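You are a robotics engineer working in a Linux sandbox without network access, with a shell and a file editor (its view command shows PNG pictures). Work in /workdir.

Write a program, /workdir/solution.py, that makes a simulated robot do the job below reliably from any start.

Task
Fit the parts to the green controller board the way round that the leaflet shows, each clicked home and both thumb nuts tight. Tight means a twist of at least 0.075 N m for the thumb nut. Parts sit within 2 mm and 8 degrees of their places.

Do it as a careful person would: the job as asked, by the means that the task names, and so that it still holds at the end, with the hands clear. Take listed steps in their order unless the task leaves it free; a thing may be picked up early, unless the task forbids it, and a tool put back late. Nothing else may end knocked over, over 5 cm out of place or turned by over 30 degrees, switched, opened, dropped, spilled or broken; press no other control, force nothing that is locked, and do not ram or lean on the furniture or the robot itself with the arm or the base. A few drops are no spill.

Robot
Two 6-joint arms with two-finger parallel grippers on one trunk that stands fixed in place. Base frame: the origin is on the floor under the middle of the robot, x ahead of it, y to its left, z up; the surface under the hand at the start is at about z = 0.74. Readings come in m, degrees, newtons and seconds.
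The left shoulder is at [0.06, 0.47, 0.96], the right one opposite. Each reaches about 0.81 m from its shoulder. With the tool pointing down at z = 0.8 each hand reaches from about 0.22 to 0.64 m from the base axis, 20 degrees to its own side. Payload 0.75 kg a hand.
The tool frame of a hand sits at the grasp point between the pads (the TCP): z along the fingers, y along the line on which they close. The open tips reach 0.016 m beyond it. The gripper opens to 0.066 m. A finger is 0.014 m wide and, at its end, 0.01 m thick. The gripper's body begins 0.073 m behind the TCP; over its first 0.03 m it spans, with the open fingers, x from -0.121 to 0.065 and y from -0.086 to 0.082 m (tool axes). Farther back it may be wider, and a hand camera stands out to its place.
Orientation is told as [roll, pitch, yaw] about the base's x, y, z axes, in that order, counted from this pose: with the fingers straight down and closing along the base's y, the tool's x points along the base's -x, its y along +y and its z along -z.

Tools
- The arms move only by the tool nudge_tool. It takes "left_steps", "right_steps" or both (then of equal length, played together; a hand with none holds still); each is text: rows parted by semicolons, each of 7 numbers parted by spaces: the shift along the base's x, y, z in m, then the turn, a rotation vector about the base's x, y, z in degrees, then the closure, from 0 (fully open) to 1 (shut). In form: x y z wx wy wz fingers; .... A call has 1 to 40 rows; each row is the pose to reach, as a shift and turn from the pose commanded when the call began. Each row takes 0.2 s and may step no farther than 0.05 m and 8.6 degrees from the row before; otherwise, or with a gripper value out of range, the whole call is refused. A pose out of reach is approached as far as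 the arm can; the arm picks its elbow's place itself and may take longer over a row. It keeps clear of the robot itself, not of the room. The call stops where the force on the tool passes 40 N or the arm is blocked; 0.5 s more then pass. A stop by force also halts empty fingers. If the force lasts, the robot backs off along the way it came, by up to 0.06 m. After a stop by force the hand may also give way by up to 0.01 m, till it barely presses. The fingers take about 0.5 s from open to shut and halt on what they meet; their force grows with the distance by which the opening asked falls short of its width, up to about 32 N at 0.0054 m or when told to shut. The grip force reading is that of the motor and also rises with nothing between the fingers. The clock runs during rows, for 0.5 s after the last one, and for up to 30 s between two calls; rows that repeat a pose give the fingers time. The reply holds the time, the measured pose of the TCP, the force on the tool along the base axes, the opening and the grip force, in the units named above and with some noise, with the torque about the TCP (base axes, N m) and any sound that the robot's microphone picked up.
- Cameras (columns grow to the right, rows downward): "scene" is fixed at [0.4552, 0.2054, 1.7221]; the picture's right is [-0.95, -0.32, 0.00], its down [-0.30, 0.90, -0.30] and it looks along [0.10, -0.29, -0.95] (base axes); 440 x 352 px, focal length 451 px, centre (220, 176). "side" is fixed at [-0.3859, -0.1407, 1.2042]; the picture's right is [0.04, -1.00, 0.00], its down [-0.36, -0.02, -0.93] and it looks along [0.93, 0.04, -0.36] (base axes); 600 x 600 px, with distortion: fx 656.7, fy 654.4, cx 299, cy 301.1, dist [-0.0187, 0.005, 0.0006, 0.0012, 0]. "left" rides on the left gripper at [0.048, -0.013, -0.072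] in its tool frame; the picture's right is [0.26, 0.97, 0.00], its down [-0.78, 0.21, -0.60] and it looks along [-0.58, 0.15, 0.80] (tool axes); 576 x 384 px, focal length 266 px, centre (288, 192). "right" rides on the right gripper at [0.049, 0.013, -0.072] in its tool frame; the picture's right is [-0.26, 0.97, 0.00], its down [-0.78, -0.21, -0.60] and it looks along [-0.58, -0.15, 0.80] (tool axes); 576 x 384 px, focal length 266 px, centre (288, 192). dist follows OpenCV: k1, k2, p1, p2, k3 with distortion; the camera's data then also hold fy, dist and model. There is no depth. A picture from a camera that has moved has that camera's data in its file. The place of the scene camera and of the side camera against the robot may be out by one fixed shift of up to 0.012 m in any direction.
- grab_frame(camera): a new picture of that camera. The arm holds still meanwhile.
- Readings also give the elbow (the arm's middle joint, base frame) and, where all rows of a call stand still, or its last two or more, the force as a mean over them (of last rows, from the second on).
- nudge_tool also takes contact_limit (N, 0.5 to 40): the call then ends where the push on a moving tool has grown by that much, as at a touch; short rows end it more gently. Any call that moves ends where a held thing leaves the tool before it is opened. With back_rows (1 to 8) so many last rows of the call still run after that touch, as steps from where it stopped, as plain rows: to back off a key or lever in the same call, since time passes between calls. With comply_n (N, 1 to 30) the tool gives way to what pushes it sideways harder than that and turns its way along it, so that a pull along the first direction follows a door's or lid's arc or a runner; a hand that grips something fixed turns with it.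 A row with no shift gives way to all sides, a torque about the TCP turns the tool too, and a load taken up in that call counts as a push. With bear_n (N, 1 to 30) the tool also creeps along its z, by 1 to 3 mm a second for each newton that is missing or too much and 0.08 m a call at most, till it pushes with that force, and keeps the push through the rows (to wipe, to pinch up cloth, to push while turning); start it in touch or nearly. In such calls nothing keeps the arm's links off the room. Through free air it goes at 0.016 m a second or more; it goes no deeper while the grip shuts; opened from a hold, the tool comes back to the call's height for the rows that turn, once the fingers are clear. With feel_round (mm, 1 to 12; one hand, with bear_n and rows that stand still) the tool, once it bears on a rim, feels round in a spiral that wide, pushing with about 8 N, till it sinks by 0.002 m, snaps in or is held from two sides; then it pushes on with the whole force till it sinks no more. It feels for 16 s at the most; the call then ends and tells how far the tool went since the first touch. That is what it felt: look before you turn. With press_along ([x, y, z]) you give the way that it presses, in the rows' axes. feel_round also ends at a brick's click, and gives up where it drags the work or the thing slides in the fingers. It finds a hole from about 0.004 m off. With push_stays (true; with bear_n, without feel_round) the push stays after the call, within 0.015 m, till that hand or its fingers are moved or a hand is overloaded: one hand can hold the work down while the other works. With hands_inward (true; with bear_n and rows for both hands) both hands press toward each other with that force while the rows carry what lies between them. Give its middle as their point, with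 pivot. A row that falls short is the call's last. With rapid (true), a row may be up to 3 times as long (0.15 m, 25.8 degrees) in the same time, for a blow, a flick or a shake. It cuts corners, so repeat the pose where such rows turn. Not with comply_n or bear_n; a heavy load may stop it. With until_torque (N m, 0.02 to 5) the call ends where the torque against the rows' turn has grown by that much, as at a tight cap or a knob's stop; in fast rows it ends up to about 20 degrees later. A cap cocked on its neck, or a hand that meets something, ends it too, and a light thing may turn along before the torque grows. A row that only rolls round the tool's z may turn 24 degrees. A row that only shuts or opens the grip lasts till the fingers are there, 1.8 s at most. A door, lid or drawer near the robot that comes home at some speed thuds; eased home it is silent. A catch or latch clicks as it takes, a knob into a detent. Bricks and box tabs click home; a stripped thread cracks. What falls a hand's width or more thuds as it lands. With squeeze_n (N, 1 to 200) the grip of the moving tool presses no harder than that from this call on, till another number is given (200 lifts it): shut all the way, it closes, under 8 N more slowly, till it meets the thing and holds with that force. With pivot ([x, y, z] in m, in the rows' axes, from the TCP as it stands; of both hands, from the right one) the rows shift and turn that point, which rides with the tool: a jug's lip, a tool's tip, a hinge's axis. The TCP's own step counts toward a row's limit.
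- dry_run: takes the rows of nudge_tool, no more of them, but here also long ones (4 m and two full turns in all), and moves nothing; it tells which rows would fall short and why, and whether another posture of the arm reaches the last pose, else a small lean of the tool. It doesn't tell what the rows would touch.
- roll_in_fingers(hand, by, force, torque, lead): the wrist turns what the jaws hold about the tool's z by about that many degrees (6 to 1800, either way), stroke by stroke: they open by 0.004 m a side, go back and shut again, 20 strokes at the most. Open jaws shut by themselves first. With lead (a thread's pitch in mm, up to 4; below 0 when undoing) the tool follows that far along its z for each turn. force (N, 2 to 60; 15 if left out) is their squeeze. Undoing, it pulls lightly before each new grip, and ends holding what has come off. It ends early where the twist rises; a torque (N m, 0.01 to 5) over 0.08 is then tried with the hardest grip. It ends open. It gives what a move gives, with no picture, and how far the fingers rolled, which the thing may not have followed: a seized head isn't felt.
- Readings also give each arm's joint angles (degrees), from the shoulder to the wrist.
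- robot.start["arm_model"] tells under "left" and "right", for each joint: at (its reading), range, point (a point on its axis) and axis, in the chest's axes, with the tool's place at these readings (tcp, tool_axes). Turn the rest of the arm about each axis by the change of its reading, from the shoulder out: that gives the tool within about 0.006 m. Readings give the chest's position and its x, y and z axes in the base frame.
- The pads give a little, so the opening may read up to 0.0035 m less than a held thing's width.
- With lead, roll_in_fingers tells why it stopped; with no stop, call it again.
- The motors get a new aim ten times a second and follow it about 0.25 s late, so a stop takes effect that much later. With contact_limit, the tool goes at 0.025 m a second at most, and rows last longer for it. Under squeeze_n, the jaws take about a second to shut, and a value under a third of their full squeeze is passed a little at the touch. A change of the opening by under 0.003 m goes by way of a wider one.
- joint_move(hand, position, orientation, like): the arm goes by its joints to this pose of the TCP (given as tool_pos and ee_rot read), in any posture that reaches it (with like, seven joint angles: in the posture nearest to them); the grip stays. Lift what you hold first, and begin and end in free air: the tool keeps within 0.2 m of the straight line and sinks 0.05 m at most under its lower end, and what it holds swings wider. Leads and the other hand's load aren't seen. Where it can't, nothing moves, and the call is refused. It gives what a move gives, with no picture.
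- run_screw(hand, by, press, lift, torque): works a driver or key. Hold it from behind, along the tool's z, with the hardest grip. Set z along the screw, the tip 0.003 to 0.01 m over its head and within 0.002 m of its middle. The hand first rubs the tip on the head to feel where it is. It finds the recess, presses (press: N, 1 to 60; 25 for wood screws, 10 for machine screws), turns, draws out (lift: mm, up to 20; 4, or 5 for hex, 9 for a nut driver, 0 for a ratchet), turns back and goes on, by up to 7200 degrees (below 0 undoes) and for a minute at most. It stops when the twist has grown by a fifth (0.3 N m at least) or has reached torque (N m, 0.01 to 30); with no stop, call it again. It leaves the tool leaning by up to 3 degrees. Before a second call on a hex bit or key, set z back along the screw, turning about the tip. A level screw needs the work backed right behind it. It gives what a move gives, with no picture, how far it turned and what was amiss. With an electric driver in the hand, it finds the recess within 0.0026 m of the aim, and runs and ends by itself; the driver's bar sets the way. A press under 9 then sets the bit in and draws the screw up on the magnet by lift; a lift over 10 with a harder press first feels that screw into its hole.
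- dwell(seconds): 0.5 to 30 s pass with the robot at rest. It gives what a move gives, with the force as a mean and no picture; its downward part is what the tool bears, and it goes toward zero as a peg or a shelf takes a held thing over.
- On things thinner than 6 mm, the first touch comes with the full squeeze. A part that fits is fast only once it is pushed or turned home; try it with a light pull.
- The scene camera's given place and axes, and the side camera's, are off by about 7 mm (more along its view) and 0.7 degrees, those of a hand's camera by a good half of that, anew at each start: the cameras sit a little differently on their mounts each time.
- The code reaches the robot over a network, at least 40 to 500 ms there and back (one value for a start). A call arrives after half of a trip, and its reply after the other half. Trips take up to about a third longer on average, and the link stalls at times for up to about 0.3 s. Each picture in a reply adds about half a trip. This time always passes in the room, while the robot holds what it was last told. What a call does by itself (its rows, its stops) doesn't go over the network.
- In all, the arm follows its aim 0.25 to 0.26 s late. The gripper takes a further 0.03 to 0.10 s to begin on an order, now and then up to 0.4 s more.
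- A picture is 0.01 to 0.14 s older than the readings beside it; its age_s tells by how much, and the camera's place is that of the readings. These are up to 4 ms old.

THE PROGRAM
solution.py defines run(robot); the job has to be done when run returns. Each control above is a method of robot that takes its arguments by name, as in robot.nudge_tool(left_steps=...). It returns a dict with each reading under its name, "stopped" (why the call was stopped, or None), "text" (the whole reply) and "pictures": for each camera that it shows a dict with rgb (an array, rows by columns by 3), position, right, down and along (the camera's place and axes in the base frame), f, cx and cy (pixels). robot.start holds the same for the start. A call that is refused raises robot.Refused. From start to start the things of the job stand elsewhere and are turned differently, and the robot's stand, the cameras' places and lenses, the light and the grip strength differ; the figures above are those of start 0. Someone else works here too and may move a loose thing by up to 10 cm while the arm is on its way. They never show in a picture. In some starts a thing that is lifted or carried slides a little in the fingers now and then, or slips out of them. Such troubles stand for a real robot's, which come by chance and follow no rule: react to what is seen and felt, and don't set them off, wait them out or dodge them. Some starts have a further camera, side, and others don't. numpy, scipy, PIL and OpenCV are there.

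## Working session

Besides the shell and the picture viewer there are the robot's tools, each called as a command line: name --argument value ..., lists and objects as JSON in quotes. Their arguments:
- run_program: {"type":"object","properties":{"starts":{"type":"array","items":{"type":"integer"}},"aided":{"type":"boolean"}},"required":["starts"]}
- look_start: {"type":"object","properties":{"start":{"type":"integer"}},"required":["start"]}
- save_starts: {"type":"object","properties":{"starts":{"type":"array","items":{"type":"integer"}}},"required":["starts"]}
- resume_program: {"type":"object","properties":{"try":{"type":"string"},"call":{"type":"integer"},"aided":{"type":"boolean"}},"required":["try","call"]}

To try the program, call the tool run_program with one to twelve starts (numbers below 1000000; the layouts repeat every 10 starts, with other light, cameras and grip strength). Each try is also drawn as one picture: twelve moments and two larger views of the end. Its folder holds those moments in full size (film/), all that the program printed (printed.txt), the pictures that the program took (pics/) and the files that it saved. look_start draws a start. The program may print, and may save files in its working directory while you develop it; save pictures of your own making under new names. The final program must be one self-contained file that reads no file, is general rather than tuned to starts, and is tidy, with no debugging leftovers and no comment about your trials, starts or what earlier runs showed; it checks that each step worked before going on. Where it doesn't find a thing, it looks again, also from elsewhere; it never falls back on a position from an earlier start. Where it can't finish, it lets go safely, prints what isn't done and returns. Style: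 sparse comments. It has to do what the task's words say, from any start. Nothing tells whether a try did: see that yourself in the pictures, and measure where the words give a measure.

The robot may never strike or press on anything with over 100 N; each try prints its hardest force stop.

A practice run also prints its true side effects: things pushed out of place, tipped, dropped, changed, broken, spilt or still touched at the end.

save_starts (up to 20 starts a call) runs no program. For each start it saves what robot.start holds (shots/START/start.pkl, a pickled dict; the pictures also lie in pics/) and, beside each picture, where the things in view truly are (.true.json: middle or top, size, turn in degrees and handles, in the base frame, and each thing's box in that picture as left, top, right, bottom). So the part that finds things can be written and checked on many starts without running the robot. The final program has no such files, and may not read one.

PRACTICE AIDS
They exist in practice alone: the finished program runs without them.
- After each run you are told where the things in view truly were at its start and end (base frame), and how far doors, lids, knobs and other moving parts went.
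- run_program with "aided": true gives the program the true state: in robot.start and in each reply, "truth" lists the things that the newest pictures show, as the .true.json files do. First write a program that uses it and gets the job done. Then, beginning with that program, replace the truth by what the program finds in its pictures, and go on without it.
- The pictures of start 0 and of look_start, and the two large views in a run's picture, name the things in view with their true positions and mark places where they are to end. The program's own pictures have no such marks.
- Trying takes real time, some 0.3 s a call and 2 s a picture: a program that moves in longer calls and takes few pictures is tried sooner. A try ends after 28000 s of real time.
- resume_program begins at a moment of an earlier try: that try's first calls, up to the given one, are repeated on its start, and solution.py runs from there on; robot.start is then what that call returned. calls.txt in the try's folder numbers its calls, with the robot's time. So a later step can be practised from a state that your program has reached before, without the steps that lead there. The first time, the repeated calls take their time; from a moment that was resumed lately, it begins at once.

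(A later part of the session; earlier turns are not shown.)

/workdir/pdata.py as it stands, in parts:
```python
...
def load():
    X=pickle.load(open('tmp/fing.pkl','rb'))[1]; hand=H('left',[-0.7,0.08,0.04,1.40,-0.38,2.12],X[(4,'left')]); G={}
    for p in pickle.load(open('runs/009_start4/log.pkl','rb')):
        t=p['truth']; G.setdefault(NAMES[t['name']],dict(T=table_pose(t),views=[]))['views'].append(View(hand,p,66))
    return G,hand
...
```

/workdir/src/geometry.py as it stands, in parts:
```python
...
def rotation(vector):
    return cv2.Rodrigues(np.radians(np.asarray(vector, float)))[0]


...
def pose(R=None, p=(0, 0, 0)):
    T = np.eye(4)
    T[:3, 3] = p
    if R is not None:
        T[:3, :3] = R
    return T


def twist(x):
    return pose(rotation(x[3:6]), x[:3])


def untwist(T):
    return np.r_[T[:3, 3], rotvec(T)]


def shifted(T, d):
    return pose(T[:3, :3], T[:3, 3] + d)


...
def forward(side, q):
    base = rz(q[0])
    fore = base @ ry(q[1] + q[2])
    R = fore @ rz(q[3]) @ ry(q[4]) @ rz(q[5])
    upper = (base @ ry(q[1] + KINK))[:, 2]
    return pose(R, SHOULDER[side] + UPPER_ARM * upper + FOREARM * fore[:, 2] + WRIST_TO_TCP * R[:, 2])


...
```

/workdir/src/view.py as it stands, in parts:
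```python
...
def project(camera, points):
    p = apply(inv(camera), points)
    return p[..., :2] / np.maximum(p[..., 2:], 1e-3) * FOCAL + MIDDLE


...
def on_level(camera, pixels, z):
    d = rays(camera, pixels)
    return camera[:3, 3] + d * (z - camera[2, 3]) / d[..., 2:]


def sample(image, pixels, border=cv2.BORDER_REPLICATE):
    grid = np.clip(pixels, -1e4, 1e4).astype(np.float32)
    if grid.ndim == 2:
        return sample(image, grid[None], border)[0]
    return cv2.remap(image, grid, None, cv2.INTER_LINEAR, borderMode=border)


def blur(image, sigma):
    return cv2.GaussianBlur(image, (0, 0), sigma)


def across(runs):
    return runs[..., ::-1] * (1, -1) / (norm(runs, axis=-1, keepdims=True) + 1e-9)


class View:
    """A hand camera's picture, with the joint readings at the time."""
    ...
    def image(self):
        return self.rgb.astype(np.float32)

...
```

View /workdir/tmp/m.png

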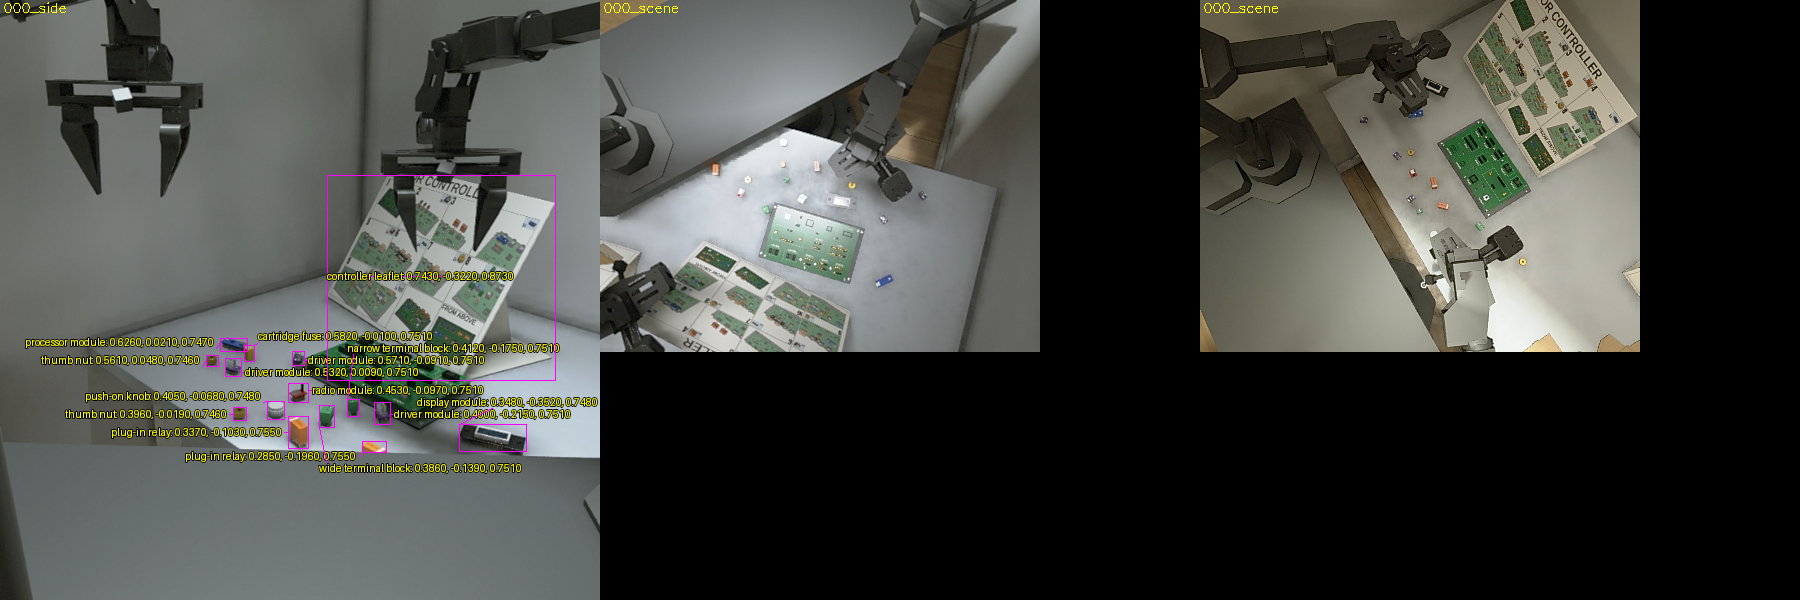

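```bash
cd /workdir && python - <<'E'
import numpy as np,textwrap
V=np.load('tmp/vias.npy')
txt=textwrap.fill(' '.join('%.1f,%.1f'%(x,y) for x,y in V),width=104,initial_indent='    ',subsequent_indent='    ',break_on_hyphens=False)
open('src/board.py','w').write('''from view import *

# The board's frame: origin in the middle of its top, x to the right and y to the back, as on the leaflet.
TABLE, BOARD_TOP = 740.0, 763.0
OUTLINES = [(-84, 47, 24.6, 20.6), (-44, 47, 24.6, 20.6), (-4, 47, 24.6, 20.6), (42, 47, 35.65, 21.7),
            (88, 47, 35.65, 21.7), (-72, 2, 49.8, 23.65), (-16, 2, 27.6, 21.6), (62, -2, 83.6, 37.6)]
VIAS = np.array([pair.split(',') for pair in """
'''+txt+'''
    """.split()], float)
CELL = 0.5
BOARD_GRID = np.dstack([*np.meshgrid(np.arange(-120, 120, CELL), np.arange(-80, 80, CELL)), np.zeros((320, 480))])


def board_print():
    x, y = BOARD_GRID[..., 0], BOARD_GRID[..., 1]
    marks = np.zeros(x.shape)
    for a, b, length, width in OUTLINES:
        off = np.maximum(np.abs(x - a) - length / 2, np.abs(y - b) - width / 2)
        marks += np.exp(-0.5 * (off / 0.45) ** 2)
    for a, b in VIAS:
        marks += np.exp(-0.5 * ((x - a) ** 2 + (y - b) ** 2) / 0.6 ** 2)
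    return marks.clip(0, 1).astype(np.float32)


BOARD_PRINT = board_print()


def bright_marks(view, camera):
    """The picture laid onto the board's plane, reduced to its small bright marks."""
    pixels = project(camera, BOARD_GRID)
    flat = sample(view.image(), pixels, cv2.BORDER_CONSTANT)
    ground = cv2.morphologyEx(flat, cv2.MORPH_OPEN, np.ones((9, 9)))
    marks = (flat - ground)[..., 0] / (blur(ground[..., 1], 4) + 20)
    clear = cv2.erode(sample(view.clear(), pixels, cv2.BORDER_CONSTANT), np.ones((5, 5)))
    return marks / np.sqrt(1 + marks ** 2) * clear


def match_patches(view, camera, half, reach, soft):
    """Board points, the pixels where they show, and how firmly in each direction."""
    seen, wanted = blur(bright_marks(view, camera), soft), blur(BOARD_PRINT, soft)
    seen = np.pad(seen, reach)
    points, found, firmness = [], [], []
    for row in np.linspace(half + 20, 300 - half, 280 // half - 1).astype(int):
        for col in np.linspace(half + 20, 460 - half, 440 // half - 1).astype(int):
            patch = wanted[row - half:row + half, col - half:col + half]
            around = seen[row - half:row + half + 2 * reach, col - half:col + half + 2 * reach]
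            if patch.sum() < 15 or around.max() < 0.05:
                continue
            score = cv2.matchTemplate(around, patch, cv2.TM_CCOEFF_NORMED)
            _, best, _, (j, i) = cv2.minMaxLoc(score[1:-1, 1:-1])
            s = score[i:i + 3, j:j + 3]
            if best < 0.45 or best < s.max() - 0.01:
                continue
            slope = np.array([s[1, 2] - s[1, 0], s[2, 1] - s[0, 1]]) / 2
            mixed = (s[0, 2] + s[2, 0] - s[0, 0] - s[2, 2]) / 4
            curve, axes = np.linalg.eigh([[2 * best - s[1, 0] - s[1, 2], mixed],
                                          [mixed, 2 * best - s[0, 1] - s[2, 1]]])
            curve = curve.clip(0)
            shift = np.array([j, i]) + 1 - reach + (axes @ (slope @ axes / (curve + 0.002))).clip(-1, 1)
            weight = patch / patch.sum()
            middle = np.tensordot(weight, BOARD_GRID[row - half:row + half, col - half:col + half], 2)
            points.append(middle[:2])
            found.append(middle + np.r_[shift * CELL, 0])
            firmness.append((axes * np.sqrt(curve * 8) * best ** 2 * soft ** 0.5).T)
    if len(points) < 5:
        return None
    return np.array(points), project(camera, found), np.array(firmness)


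def mark_errors(camera, marks):
    points, pixels, firmness = marks
    return np.einsum('nij,nj->ni', firmness, on_level(camera, pixels, 0)[:, :2] - points)


def fit_camera(camera, marks, doubt, noise):
    spread = np.array([1, 1, 1, 0.3, 0.3, 0.3]) * doubt
    x = np.zeros(6)
    for scale in (4 * noise, noise, noise):
        weights = 1 / np.hypot(1, norm(mark_errors(camera @ twist(x), marks), axis=1, keepdims=True) / scale)
        x = least_squares(lambda x: np.r_[(mark_errors(camera @ twist(x), marks) * weights / noise).ravel(),
                                          x / spread], x, method='lm', x_scale=1.0).x
    return camera @ twist(x)


def register(view, board, doubt):
    """The camera's pose in the board's frame and the marks that fix it, or None."""
    camera = inv(board) @ view.camera
    stages = [(50, 24, 2.5), (36, 10, 1.5), (24, 5, 0.8), (24, 3, 0.6)]
    for half, reach, soft in stages[0 if doubt > 5 else 1 if doubt > 1.5 else 2:]:
        marks = match_patches(view, camera, half, reach, soft)
        if marks is None:
            return None
        camera = fit_camera(camera, marks, doubt, 0.25 * soft)
    good = norm(mark_errors(camera, marks), axis=1) < 0.25
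    if good.sum() < max(8, 0.6 * len(good)):
        return None
    return camera, tuple(part[good] for part in marks)


def finger_lines(mount, width):
    """Pixels along the outlines of the open fingers, with their outward normals."""
    pixels, normals = [], []
    for sign in (1, -1):
        near, far = np.array([8.18, sign * width / 2, 15.56]), np.array([-1.52, sign * width / 2, 15.56])
        back, rising = near + (0, sign * 2.24, 0), np.array([0.2, sign * 0.44, -1])
        inner = np.array([-0.36, sign * 0.1, -1])
        for a, b, outward, count in ((back + 2 * rising, back + 26 * rising, sign, 14),
                                     (0.75 * near + 0.25 * far, 0.25 * near + 0.75 * far, -sign, 4),
                                     (far + 3 * inner, far + 50 * inner, -sign, 24)):
            pixels.append(project(mount, np.linspace(a, b, count)))
            normals.append(np.tile(outward * across(pixels[-1][-1] - pixels[-1][0]), (count, 1)))
    return np.vstack(pixels), np.vstack(normals)


def remount(side, x):
    return pose(rotation(x[3:]) @ MOUNT[side][:3, :3], MOUNT[side][:3, 3] + x[:3])


def find_fingers(hand, views):
    """Find where the camera sits on its mount from the outlines of the open fingers."""
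    greys = [view.image().mean(2) for view in views]
    width = np.mean([view.width for view in views])
    brightest = np.log(blur(np.max(greys, 0), 1.5) + 15)

    def contrast(shift, gap):
        pixels, normals = finger_lines(shifted(MOUNT[hand.side], shift), width)
        return (sample(brightest, pixels + gap * normals) - sample(brightest, pixels - gap * normals)).mean()

    shift = np.zeros(3)
    for step, count in ((2.5, 4), (1.0, 2)):
        trials = shift + step * (np.indices([2 * count + 1] * 3).reshape(3, -1).T - count)
        shift = max(trials, key=lambda trial: contrast(trial, 2 * step))
    hand.mount_shift = np.r_[shift, 0, 0, 0]
    for reach in (7, 5):
        pixels, normals = finger_lines(hand.mount, width)
        t = np.arange(-reach, reach + 0.1, 0.5)
        profile = np.array([sample(grey, pixels[:, None] + normals[:, None] * t[:, None]) for grey in greys])
        dark, light = profile[..., :3].mean(-1), profile[..., -3:].mean(-1)
        share = ((profile - dark[..., None]) / (light - dark + 1e-6)[..., None]).clip(0, 1)
        offsets = np.ma.array(-0.5 * (share - 0.5).sum(-1),
                              mask=(light < 2 * dark + 20) | (profile[..., -6:].std(-1) > 0.1 * light))
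        offsets = np.ma.median(offsets, 0)
        hand.outline = (width, pixels + normals * offsets.filled(0)[:, None], ~np.ma.getmaskarray(offsets))
        calibrate(hand)
    return hand.outline[2].sum() > 40 and np.median(np.abs(finger_errors(hand, hand.mount))) < 0.5


def finger_errors(hand, mount):
    width, found, good = hand.outline
    pixels, normals = finger_lines(mount, width)
    return ((found - pixels) * normals).sum(1)[good]


def calibrate(hand, board=None, move_board=False):
    """Fit the joints' zero errors and the camera's mount to all that the hand has seen."""
    def placed(x):
        return shifted(board, x[12:15]) @ pose(rz(x[15]))

    def errors(x):
        mount = remount(hand.side, x[6:12])
        parts = [finger_errors(hand, mount) / 0.6, x[:6] / (0.1 if move_board else 1, 0.5, 0.5, 3, 3, 3),
                 x[6:12] / (4, 4, 4, 0.25, 0.25, 0.25)]
        for joints, marks in hand.sightings:
            camera = inv(placed(x)) @ forward(hand.side, joints + x[:6]) @ mount
            parts.append(mark_errors(camera, marks).ravel() * 20 / np.sqrt(len(marks[0]) + 10))
        if move_board:
            return np.concatenate(parts + [x[12:] / 100, [(placed(x)[2, 3] - BOARD_TOP) / BOARD_Z_DOUBT]])
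        return np.concatenate(parts + [x[12:] * 1000])

    x = least_squares(errors, np.r_[hand.offsets, hand.mount_shift, np.zeros(4)], loss='soft_l1', max_nfev=40,
                      x_scale='jac').x
    hand.offsets, hand.mount_shift = x[:6], x[6:12]
    return placed(x) if move_board else board


BOARD_Z_DOUBT = 0.2
''')
E
cat > tmp/b1.py <<'E'
import sys,pickle,time; sys.path.insert(0,'/workdir/src')
import board as B
from board import *
np.set_printoptions(precision=2,suppress=True,linewidth=200)
B.BOARD_Z_DOUBT=5
class H:
    def __init__(s,side): s.side=side; s.offsets=np.zeros(6); s.mount_shift=np.zeros(6); s.sightings=[]
    mount=property(lambda s:remount(s.side,s.mount_shift))
X=pickle.load(open('tmp/fing.pkl','rb'))[1]
for run,side,bp in (('005_start3','right',pose(rz(-131),[473,-185,763])),('005_start4','left',pose(rz(-92),[520,215,763]))):
    h=H(side); V=[View(h,p,66) for p in pickle.load(open(f'runs/{run}/log.pkl','rb')) if p['cam']==side]
    t=time.time(); print(find_fingers(h,V[:4]),h.mount_shift,X[(int(run[-1]),side)],h.outline[2].sum(),time.time()-t)
    for k,v in enumerate(V):
        t=time.time(); r=register(v,bp,12 if not h.sightings else 4 if len(h.sightings)<4 else 1); t1=time.time()-t
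        if r is None: print(k,'fail'); continue
        e=untwist(inv(inv(bp)@v.camera)@r[0]); h.sightings.append((v.joints,r[1])); t=time.time()
        if k<8 or k==len(V)-1: bp=calibrate(h,bp,True)
        if k<10 or k%6==0 or k==len(V)-1: print(k,len(r[1][0]),'%.2f'%np.abs(mark_errors(*r)).mean(),e,'|',h.offsets,bp[:3,3],'%.2f %.2f'%(t1,time.time()-t))
    print(h.mount_shift)
E
python tmp/b1.py
```

```text
True [-5.93 -4.3   3.32  0.28 -0.13  0.41] [-5.48 -4.53  3.64  0.2  -0.45  0.28] 70 1.3208346366882324
0 fail
1 fail
2 71 0.03 [-5.84  2.84 -1.45  2.31  1.72 -5.12] | [-0.   -0.02  0.    3.14  1.33 -0.14] [ 466.79 -180.69  762.36] 0.59 0.40
3 39 0.03 [-1.28 -3.31 -2.65  0.01 -0.13 -0.06] | [ 0.   -0.06  0.47  2.89  1.01 -3.19] [ 466.6  -181.54  760.56] 0.36 0.34
4 36 0.02 [-0.35  0.86  0.25  0.4   0.07 -0.03] | [ 0.   -0.03  0.52  2.84  0.93 -3.21] [ 466.59 -181.7   760.05] 0.34 0.15
5 50 0.03 [-0.18  0.54 -0.46  0.08  0.08 -0.02] | [-0.   -0.08  0.48  2.96  0.95 -3.41] [ 466.61 -181.13  760.46] 0.43 0.17
6 56 0.02 [-0.59  0.51 -0.55 -0.01  0.17 -0.2 ] | [-0.   -0.21  0.33  3.43  1.3  -3.85] [ 465.73 -179.69  762.15] 0.31 0.29
7 25 0.02 [-0.14  0.28  0.09 -0.11  0.11 -0.02] | [-0.   -0.2   0.33  3.44  1.51 -3.74] [ 464.97 -180.12  762.14] 0.20 0.39
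8 44 0.02 [ 0.13  0.22 -0.11 -0.16  0.2   0.05] | [-0.   -0.2   0.33  3.44  1.51 -3.74] [ 464.97 -180.12  762.14] 0.26 0.00
9 46 0.03 [ 0.81  0.28  0.18 -0.12 -0.    0.09] | [-0.   -0.2   0.33  3.44  1.51 -3.74] [ 464.97 -180.12  762.14] 0.28 0.00
12 36 0.03 [-0.48 -0.09  0.07 -0.24  0.21  0.12] | [-0.   -0.2   0.33  3.44  1.51 -3.74] [ 464.97 -180.12  762.14] 0.18 0.00
18 46 0.02 [ 0.38 -0.2   0.11  0.02 -0.13 -0.15] | [-0.   -0.2   0.33  3.44  1.51 -3.74] [ 464.97 -180.12  762.14] 0.22 0.00
24 42 0.02 [ 0.55 -0.03  0.12  0.04  0.04 -0.14] | [-0.   -0.2   0.33  3.44  1.51 -3.74] [ 464.97 -180.12  762.14] 0.29 0.00
30 44 0.04 [0.09 0.24 0.04 0.22 0.1  0.06] | [-0.   -0.2   0.33  3.44  1.51 -3.74] [ 464.97 -180.12  762.14] 0.18 0.00
35 63 0.03 [-0.18  0.31  0.14  0.21  0.11  0.02] | [ 0.   -0.35  0.5   3.25  1.51 -3.6 ] [ 464.8  -181.07  762.54] 0.22 0.68
[-5.68 -4.44  3.84  0.19 -0.38  0.38]
True [-1.1  -2.74 -2.18  0.03  0.09 -0.27] [-0.93 -2.63 -2.08  0.04  0.04 -0.23] 72 1.024261236190796
0 91 0.03 [15.45 -2.56 -0.47 -1.5  -2.61  4.62] | [ 0.   -0.01 -0.01  1.46 -0.44 -0.  ] [528.49 207.58 762.99] 0.43 0.34
1 32 0.02 [-0.64 -2.01 -1.95  0.28  0.14 -0.01] | [ 0.    0.    0.02  1.38 -0.41  2.42] [526.91 207.38 762.74] 0.30 0.23
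2 68 0.04 [-0.11 -0.19  0.07 -0.14  0.02  0.05] | [ 0.   -0.04  0.04  1.32 -0.35  2.6 ] [526.39 207.22 763.07] 0.38 0.13
3 81 0.03 [-0.42 -0.45  0.27 -0.14  0.15  0.05] | [-0.    0.01 -0.01  1.33 -0.35  2.62] [526.49 207.19 762.82] 0.33 0.13
4 82 0.03 [-0.26 -0.15  0.08 -0.07  0.06 -0.01] | [-0.   -0.06  0.1   1.36 -0.39  2.52] [526.3  207.45 763.02] 0.24 0.12
5 49 0.02 [-0.01 -0.12  0.14 -0.11 -0.03 -0.04] | [-0.   -0.13  0.13  1.37 -0.34  2.45] [526.11 207.62 763.58] 0.19 0.13
6 33 0.02 [ 0.03  0.32 -0.1  -0.01  0.06  0.01] | [ 0.   -0.19  0.13  1.37 -0.34  2.43] [526.21 207.49 764.08] 0.17 0.14
7 24 0.02 [ 0.45  0.06 -0.16 -0.   -0.05 -0.02] | [-0.   -0.16  0.1   1.36 -0.35  2.46] [526.3  207.41 764.  ] 0.14 0.27
8 47 0.02 [-0.06  0.06  0.21  0.02  0.09  0.04] | [-0.   -0.16  0.1   1.36 -0.35  2.46] [526.3  207.41 764.  ] 0.18 0.00
9 50 0.02 [-0.36 -0.21  0.47 -0.02  0.09  0.11] | [-0.   -0.16  0.1   1.36 -0.35  2.46] [526.3  207.41 764.  ] 0.23 0.00
12 38 0.01 [-0.38  0.41 -0.1   0.01  0.13  0.06] | [-0.   -0.16  0.1   1.36 -0.35  2.46] [526.3  207.41 764.  ] 0.24 0.00
18 20 0.03 [ 0.04  0.27 -0.13  0.05  0.02 -0.03] | [-0.   -0.16  0.1   1.36 -0.35  2.46] [526.3  207.41 764.  ] 0.12 0.00
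24 10 0.05 [ 0.22  0.32 -0.07 -0.04  0.02  0.02] | [-0.   -0.16  0.1   1.36 -0.35  2.46] [526.3  207.41 764.  ] 0.15 0.00
30 83 0.03 [ 0.44  0.36 -0.01  0.05 -0.07 -0.08] | [-0.   -0.16  0.1   1.36 -0.35  2.46] [526.3  207.41 764.  ] 0.26 0.00
36 50 0.03 [ 0.07  0.36  0.12  0.15  0.06 -0.1 ] | [-0.   -0.16  0.1   1.36 -0.35  2.46] [526.3  207.41 764.  ] 0.23 0.00
42 59 0.03 [ 0.26 -0.29 -0.58 -0.14 -0.05 -0.13] | [ 0.    0.02  0.07  1.34 -0.4   2.46] [526.06 207.42 762.46] 0.21 0.53
[-1.14 -2.7  -2.09  0.03  0.11 -0.26]
```

```bash
cd /workdir && python - <<'E'
import sys; sys.path.insert(0,'/workdir')
from xh import *
import json,re
D=pickle.load(open('runs/010_start3/log.pkl','rb'))['A']
J=np.array([json.loads(re.search(r'right_joint angles: (.*)',t['text']).group(1)) for t in D])[:,[0,1,3,4,5,6]]
Q=np.array([t['q'] for t in D]); print((J-Q).mean(0),(J-Q).std(0))
for k in range(21,47): print(D[k]['tag'][:4],'%.1f'%D[k]['t'],J[k],D[k]['qc'],D[k]['f'])
print(set(sum([t['keys'] for t in D],[])))
E
```

```text
[-0.    0.01 -0.02 -0.    0.05 -0.04] [0.04 0.04 0.06 0.05 0.06 0.06]
arri 31.7 [ 50.8  13.4 120.5   0.2  46.3 -11.6] [ 50.8   13.12 120.87   0.    45.82 -11.25] [0.7 3.1 4.6]
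down 32.5 [ 50.9  13.6 120.8   0.2  45.6 -11.5] [ 51.1   13.54 121.    -0.08  45.27 -11.25] [2.8 1.2 5.2]
down 33.3 [ 50.9  14.1 121.    0.2  44.9 -11.5] [ 51.1   13.92 121.29  -0.08  44.6  -11.25] [2.5 1.8 4.8]
down 34.1 [ 50.9  14.3 121.4   0.2  44.  -11.8] [ 51.1   14.27 121.42  -0.08  43.96 -11.63] [2.1 1.6 4.6]
down 35.0 [ 50.9  14.8 121.5   0.2  43.7 -11.8] [ 51.1   14.7  121.55  -0.08  43.49 -11.25] [2.7 2.1 5.2]
down 35.8 [ 50.9  15.3 121.7   0.2  42.9 -11.8] [ 51.1   15.15 121.66  -0.08  42.96 -11.25] [2.1 0.9 4.9]
down 36.6 [ 50.9  15.6 121.8   0.2  42.5 -11.8] [ 51.1   15.59 121.66  -0.08  42.55 -11.25] [1.6 2.5 5. ]
down 37.4 [ 51.   16.1 121.9   0.2  42.  -11.8] [ 51.1   16.05 121.82  -0.08  42.02 -11.25] [1.2 2.3 5.2]
down 38.2 [ 51.   16.6 121.9   0.2  41.6 -11.8] [ 51.1   16.51 121.82  -0.08  41.53 -11.25] [1.  1.7 5.2]
stay 39.0 [ 51.   16.6 122.    0.2  41.5 -11.8] [ 51.1   16.51 121.82  -0.08  41.5  -11.25] [ 0.9 -0.1  4.9]
stay 39.8 [ 51.   16.6 122.    0.2  41.5 -11.8] [ 51.1   16.51 121.82  -0.08  41.5  -11.25] [0.7  0.39 4.38]
stay 40.8 [ 51.   16.8 121.8  -0.2  41.7 -11.4] [ 51.1   16.51 121.19  -0.08  41.5  -11.25] [-4.2 -5.5  2.1]
 42.9 [ 61.8  13.1 109.3  -0.1  58.4 -38.6] [ 62.19  13.03 108.56   0.    58.41 -38.78] [ -4.  -10.1   0.2]
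arri 44.1 [ 62.2  18.8 111.6   0.2  49.7 -38.7] [ 62.34  18.66 111.65   0.26  49.5  -38.73] [2.2 2.7 4.4]
down 44.9 [ 62.2  19.2 111.7   0.2  49.3 -38.7] [ 62.34  19.03 111.78   0.03  49.   -38.73] [ 0.6 -0.5  4.7]
down 45.7 [ 62.2  19.7 111.7   0.2  49.  -38.7] [ 62.34  19.4  111.91   0.03  48.36 -38.73] [ 0.7 -1.7  4.5]
down 46.5 [ 62.2  20.  111.8   0.2  47.9 -38.9] [ 62.34  19.73 112.02   0.03  47.62 -38.73] [1.5 2.6 5.1]
down 47.3 [ 62.2  20.4 111.9   0.2  47.6 -39. ] [ 62.34  20.12 112.14   0.03  47.23 -38.65] [0.8 1.2 4.3]
down 48.1 [ 62.2  20.7 111.9   0.2  47.3 -39. ] [ 62.34  20.46 112.25   0.03  46.73 -38.65] [0.2 0.9 4.1]
down 49.0 [ 62.2  21.1 112.    0.2  46.5 -39. ] [ 62.34  20.87 112.35   0.03  46.06 -38.65] [1.7 2.6 5.1]
down 49.8 [ 62.   21.5 112.2   0.2  45.8 -39.1] [ 62.04  21.27 112.44   0.03  45.58 -38.65] [0.8 3.  4. ]
down 50.6 [ 62.   21.9 112.3   0.2  45.5 -39.1] [ 62.34  21.69 112.53   0.03  45.22 -38.65] [0.5 1.6 4.4]
stay 51.4 [ 62.   22.  112.3   0.2  45.5 -39.1] [ 62.34  21.69 112.53   0.03  45.22 -38.65] [0.98 1.7  4.67]
stay 52.2 [ 62.   21.8 112.3   0.2  45.5 -39.1] [ 62.34  19.62 112.53   0.03  45.22 -38.65] [ 5.7  8.5 -5.3]
stay 53.0 [ 62.   21.8 112.4   0.2  45.8 -39.1] [ 62.34  21.68 112.53   0.03  45.78 -38.65] [0.7 0.1 3.1]
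 54.9 [ 39.9  14.5 110.    0.   57.6 -40.1] [ 39.82  12.04 110.03   0.    57.93 -39.84] [ 5.1  4.4 -3.5]
{'clock', 'left_tool_pos', 'left_force', 'right_elbow', 'right_mean force', 'right_finger_force', 'left_finger_force', 'right_ft_torque', 'left_joint angles', 'right_joint angles', 'chest position', 'pictures', 'left_mean force', 'left_ee_rot', 'right_force', 'left_ft_torque', 'right_tool_pos', 'left_elbow', "right joints allow a turn about the tool's z of", 'chest axes', 'right_gripper_width', 'stopped', 'left_gripper_width', 'truth', 'right_ee_rot', 'text'}
```

```bash
cd /workdir; ls; ls src runs; wc -l src/*.py *.py
```

```text
__pycache__
bmap.py
bmap2.py
bmap3.py
bmap4.py
bmap5.py
calib.py
carve.py
crops.py
dev.py
fing.py
fing2.py
mont.py
pdata.py
pics
plot.py
pshow.py
runs
sh2.py
shots
show.py
solution.py
src
start0
tmp
xh.py
runs:
002_start6
003_start0
004_start3
005_start3
005_start4
006_start4
007_start7
008_start9
009_start3
009_start4
010_start3
010_start4
010_start7

src:
__pycache__
board.py
geometry.py
shapes.py
view.py
  189 src/board.py
  111 src/geometry.py
  101 src/shapes.py
  147 src/view.py
   22 bmap.py
   94 bmap2.py
   35 bmap3.py
   21 bmap4.py
    8 bmap5.py
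   31 calib.py
   36 carve.py
   50 crops.py
  125 dev.py
   68 fing.py
   48 fing2.py
   20 mont.py
   34 pdata.py
   17 plot.py
   14 pshow.py
   18 sh2.py
   16 show.py
   47 solution.py
   64 xh.py
 1316 total
```

```bash
cd /workdir; cat src/geometry.py src/shapes.py
```

```text
import cv2
import numpy as np
from scipy import ndimage
from scipy.optimize import least_squares
from scipy.spatial import ConvexHull
from scipy.spatial.transform import Rotation

# Lengths are in millimetres and angles in degrees; poses are 4x4 matrices.

inv = np.linalg.inv
norm = np.linalg.norm
DOWN = np.diag([-1.0, 1.0, -1.0])
SHOULDER = {'left': np.array([60.0, 470.0, 960.0]), 'right': np.array([60.0, -470.0, 960.0])}
UPPER_ARM, FOREARM, WRIST_TO_TCP, KINK = 305.85, 300.0, 199.7, 11.227


def rz(a):
    c, s = np.cos(np.radians(a)), np.sin(np.radians(a))
    return np.array([[c, -s, 0], [s, c, 0], [0, 0, 1]])


def ry(a):
    c, s = np.cos(np.radians(a)), np.sin(np.radians(a))
    return np.array([[c, 0, s], [0, 1, 0], [-s, 0, c]])


def rotation(vector):
    return cv2.Rodrigues(np.radians(np.asarray(vector, float)))[0]


def rotvec(R):
    return Rotation.from_matrix(R[:3, :3]).as_rotvec(degrees=True)


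def pose(R=None, p=(0, 0, 0)):
    T = np.eye(4)
    T[:3, 3] = p
    if R is not None:
        T[:3, :3] = R
    return T


def twist(x):
    return pose(rotation(x[3:6]), x[:3])


def untwist(T):
    return np.r_[T[:3, 3], rotvec(T)]


def shifted(T, d):
    return pose(T[:3, :3], T[:3, 3] + d)


def lifted(T, dz):
    return shifted(T, (0, 0, dz))


def apply(T, points):
    return np.asarray(points, float) @ T[:3, :3].T + T[:3, 3]


def wrap(a):
    return (a + 180) % 360 - 180


def heading(v):
    return np.degrees(np.arctan2(v[1], v[0]))


def tilt(T):
    return np.degrees(np.arccos(np.clip(T[2, 2], -1, 1)))


def tool_pose(p, yaw, lean=0.0):
    """Fingers down, then leant so that they point ahead along yaw with the camera underneath."""
    return pose(rz(yaw) @ ry(-lean) @ DOWN, p)


def forward(side, q):
    base = rz(q[0])
    fore = base @ ry(q[1] + q[2])
    R = fore @ rz(q[3]) @ ry(q[4]) @ rz(q[5])
    upper = (base @ ry(q[1] + KINK))[:, 2]
    return pose(R, SHOULDER[side] + UPPER_ARM * upper + FOREARM * fore[:, 2] + WRIST_TO_TCP * R[:, 2])


def inverse(side, T):
    """Waist, shoulder, elbow, forearm roll, wrist pitch and wrist roll, or None out of reach."""
    w = T[:3, 3] - WRIST_TO_TCP * T[:3, 2] - SHOULDER[side]
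    c = (w @ w - UPPER_ARM ** 2 - FOREARM ** 2) / (2 * UPPER_ARM * FOREARM)
    if abs(c) > 1:
        return None
    bend = np.arccos(c)
    upper = np.arctan2(np.hypot(w[0], w[1]), w[2])
    upper -= np.arctan2(FOREARM * np.sin(bend), UPPER_ARM + FOREARM * c)
    q = [heading(w), np.degrees(upper) - KINK, np.degrees(bend) + KINK]
    M = (rz(q[0]) @ ry(q[1] + q[2])).T @ T[:3, :3]
    roll, pitch, spin = heading(M[:, 2]), tilt(M), heading((-M[2, 0], M[2, 1]))
    if abs(roll) > 90:
        roll, pitch, spin = wrap(roll + 180), -pitch, wrap(spin + 180)
    return np.array(q + [roll, pitch, spin])


def jacobian(side, q):
    T = forward(side, q)
    columns = []
    for step in np.eye(6) * 0.01:
        U = forward(side, q + step)
        columns.append(np.r_[U[:3, 3] - T[:3, 3], rotvec(U @ inv(T))] / 0.01)
    return np.array(columns).T
from geometry import *

# Colours are relative to the table's.
BLACK, METAL, WHITE = (0.15, 0.15, 0.15), (0.8, 0.8, 0.8), (1.05, 1.05, 1.05)
PURPLE, ORANGE, BLUE = (0.35, 0.15, 0.5), (1.0, 0.42, 0.15), (0.08, 0.27, 0.75)
RED, GREEN, YELLOW = (0.8, 0.12, 0.1), (0.25, 0.65, 0.33), (0.95, 0.75, 0.15)
BRASS, SCREEN = (0.8, 0.6, 0.2), (0.08, 0.15, 0.25)


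def block(x0, x1, y0, y1, z0, z1, colour=BLACK):
    return np.array([(x, y, z) for x in (x0, x1) for y in (y0, y1) for z in (z0, z1)], float), colour


def slab(x, y, length, width, z0, z1, colour=BLACK):
    return block(x - length / 2, x + length / 2, y - width / 2, y + width / 2, z0, z1, colour)


def drum(x, y, radius, z0, z1, colour=BLACK, top=None):
    angles = np.linspace(0, 2 * np.pi, 24 if radius > 5 else 12, endpoint=False)
    return np.array([(x + r * np.cos(a), y + r * np.sin(a), z)
                     for r, z in ((radius, z0), (top or radius, z1)) for a in angles]), colour


class Shape:
    """A union of coloured convex solids."""

    def __init__(self, *solids):
        self.solids = solids
        planes, self.first, face, colours, points, runs = [], [], [], [], [], []
        for corners, colour in solids:
            hull = np.unique(ConvexHull(corners).equations.round(6) + 0.0, axis=0)
            labels = np.round(hull[:, 2]).astype(int) + 1 if len(hull) > 12 else np.arange(len(hull))
            self.first.append(len(face))
            face.extend(labels + len(colours))
            colours.extend([colour] * (labels.max() + 1))
            planes.append(hull)
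            on = (np.abs(corners @ hull[:, :3].T + hull[:, 3]) < 1e-3).astype(int)
            for i, j in np.argwhere(np.triu(on @ on.T, 1) >= 2):
                run = corners[j] - corners[i]
                count = int(np.ceil(norm(run) / 2))
                points.extend(corners[i] + run * (k + 0.5) / count for k in range(count))
                runs.extend([run / count] * count)
        self.planes, self.face = np.vstack(planes), np.array(face)
        self.colours = np.array(colours + [(1, 1, 1)], float)
        self.points, self.runs = np.array(points), np.array(runs)
        self.corners = np.vstack([corners for corners, _ in solids])
        self.low, self.high = self.corners.min(0), self.corners.max(0)
        self.centre, self.radius = (self.low + self.high) / 2, norm(self.high - self.low) / 2

    def trace(self, origin, rays):
        """The face that each ray meets first (-1 for none), and after how many ray lengths."""
        slope = (self.planes[:, :3] @ rays.T).astype(np.float32) + 1e-9
        t = -(self.planes[:, :3] @ origin + self.planes[:, 3]).astype(np.float32)[:, None] / slope
        enter = np.where(slope < 0, t, -np.inf)
        near = np.maximum.reduceat(enter, self.first)
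        far = np.minimum.reduceat(np.where(slope > 0, t, np.inf), self.first)
        depth = np.where((near < far) & (near > 0), near, np.inf).min(0)
        return np.where(np.isfinite(depth), self.face[(enter == depth).argmax(0)], -1), depth

    def distance(self, points):
        heights = self.planes[:, :3] @ points.T + self.planes[:, 3:]
        return np.maximum.reduceat(heights, self.first).min(0)


def finger(sign, width, length=45.0):
    corners = [(x, sign * (width / 2 + y), 15.6 - up) for up in (0, length)
               for x in (8.2 + 0.2 * up, -1.5 - 0.36 * up) for y in (0.1 * up, 2.25 + 0.44 * up)]
    return np.array(corners), BLACK


def module(length, width, rows, colour, *on_top):
    """A circuit card that stands on rows of pins."""
    under = [slab(0, y, span, 2.5, 6, 8.5) for y, span in rows]
    pins = [slab(0, y, span - 2, 0.6, 0, 6, BRASS) for y, span in rows]
    return Shape(slab(0, 0, length, width, 8.5, 10.1, colour), *on_top, *under, *pins)


def terminal(poles):
    xs = 5 * (np.arange(poles) - (poles - 1) / 2)
    return Shape(slab(0, -2, 5 * poles, 15, 8, 23, GREEN), slab(0, 0, 5 * poles - 1, 8, 0, 8, GREEN),
                 *[drum(x, -4, 1.9, 22, 23.1, METAL) for x in xs],
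                 *[slab(x, -9.4, 3, 0.3, 12, 16) for x in xs])


SHAPES = {
    'driver': module(20.6, 15.6, [(6.35, 20), (-6.35, 20)], PURPLE, drum(-7, 0, 1.7, 10.1, 12, METAL),
                     *[slab(2.5, y, 12, 0.9, 10.1, 22, METAL) for y in (-4.2, -1.4, 1.4, 4.2)]),
    'relay': Shape(slab(0, 0, 28, 13, 7, 31, ORANGE), slab(10, 0, 3.2, 13.1, 8, 31.05, WHITE),
                   slab(-9, 0, 3, 8, 0, 7, METAL), slab(9, 0, 3, 5, 0, 7, METAL)),
    'processor': module(44, 19, [(7.6, 38), (-7.6, 38)], BLUE, slab(-19.5, 0, 9, 7.6, 10.1, 14, METAL),
                        slab(3.5, 0, 7, 7, 10.1, 11.1), slab(14.5, 0, 4, 4, 10.1, 11.6, METAL)),
    'radio': module(22, 17, [(6.35, 15), (-6.35, 15)], RED, slab(-4, 0, 11, 9, 10.1, 13, METAL),
                    drum(6, 0, 2.3, 10.1, 23)),
    'display': module(80, 34, [(13, 30), (-13, 10)], BLACK, slab(0, 0, 44, 26, 10.1, 16, WHITE),
                      slab(0, 1.5, 39, 17, 15, 16.05, SCREEN)),
    'nut': Shape(drum(0, 0, 8.5, 0, 13, BRASS), drum(0, 0, 2.5, 12, 13.05)),
    'wide terminal': terminal(4),
    'narrow terminal': terminal(2),
    'fuse': Shape(slab(0, 0, 14, 12, 0, 22, YELLOW), slab(0, 0, 9, 7, 21, 22.05, METAL)),
    'knob': Shape(drum(0, 0, 11, 0, 14, WHITE), drum(0, 0, 10, 14, 17, WHITE)),
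}
```

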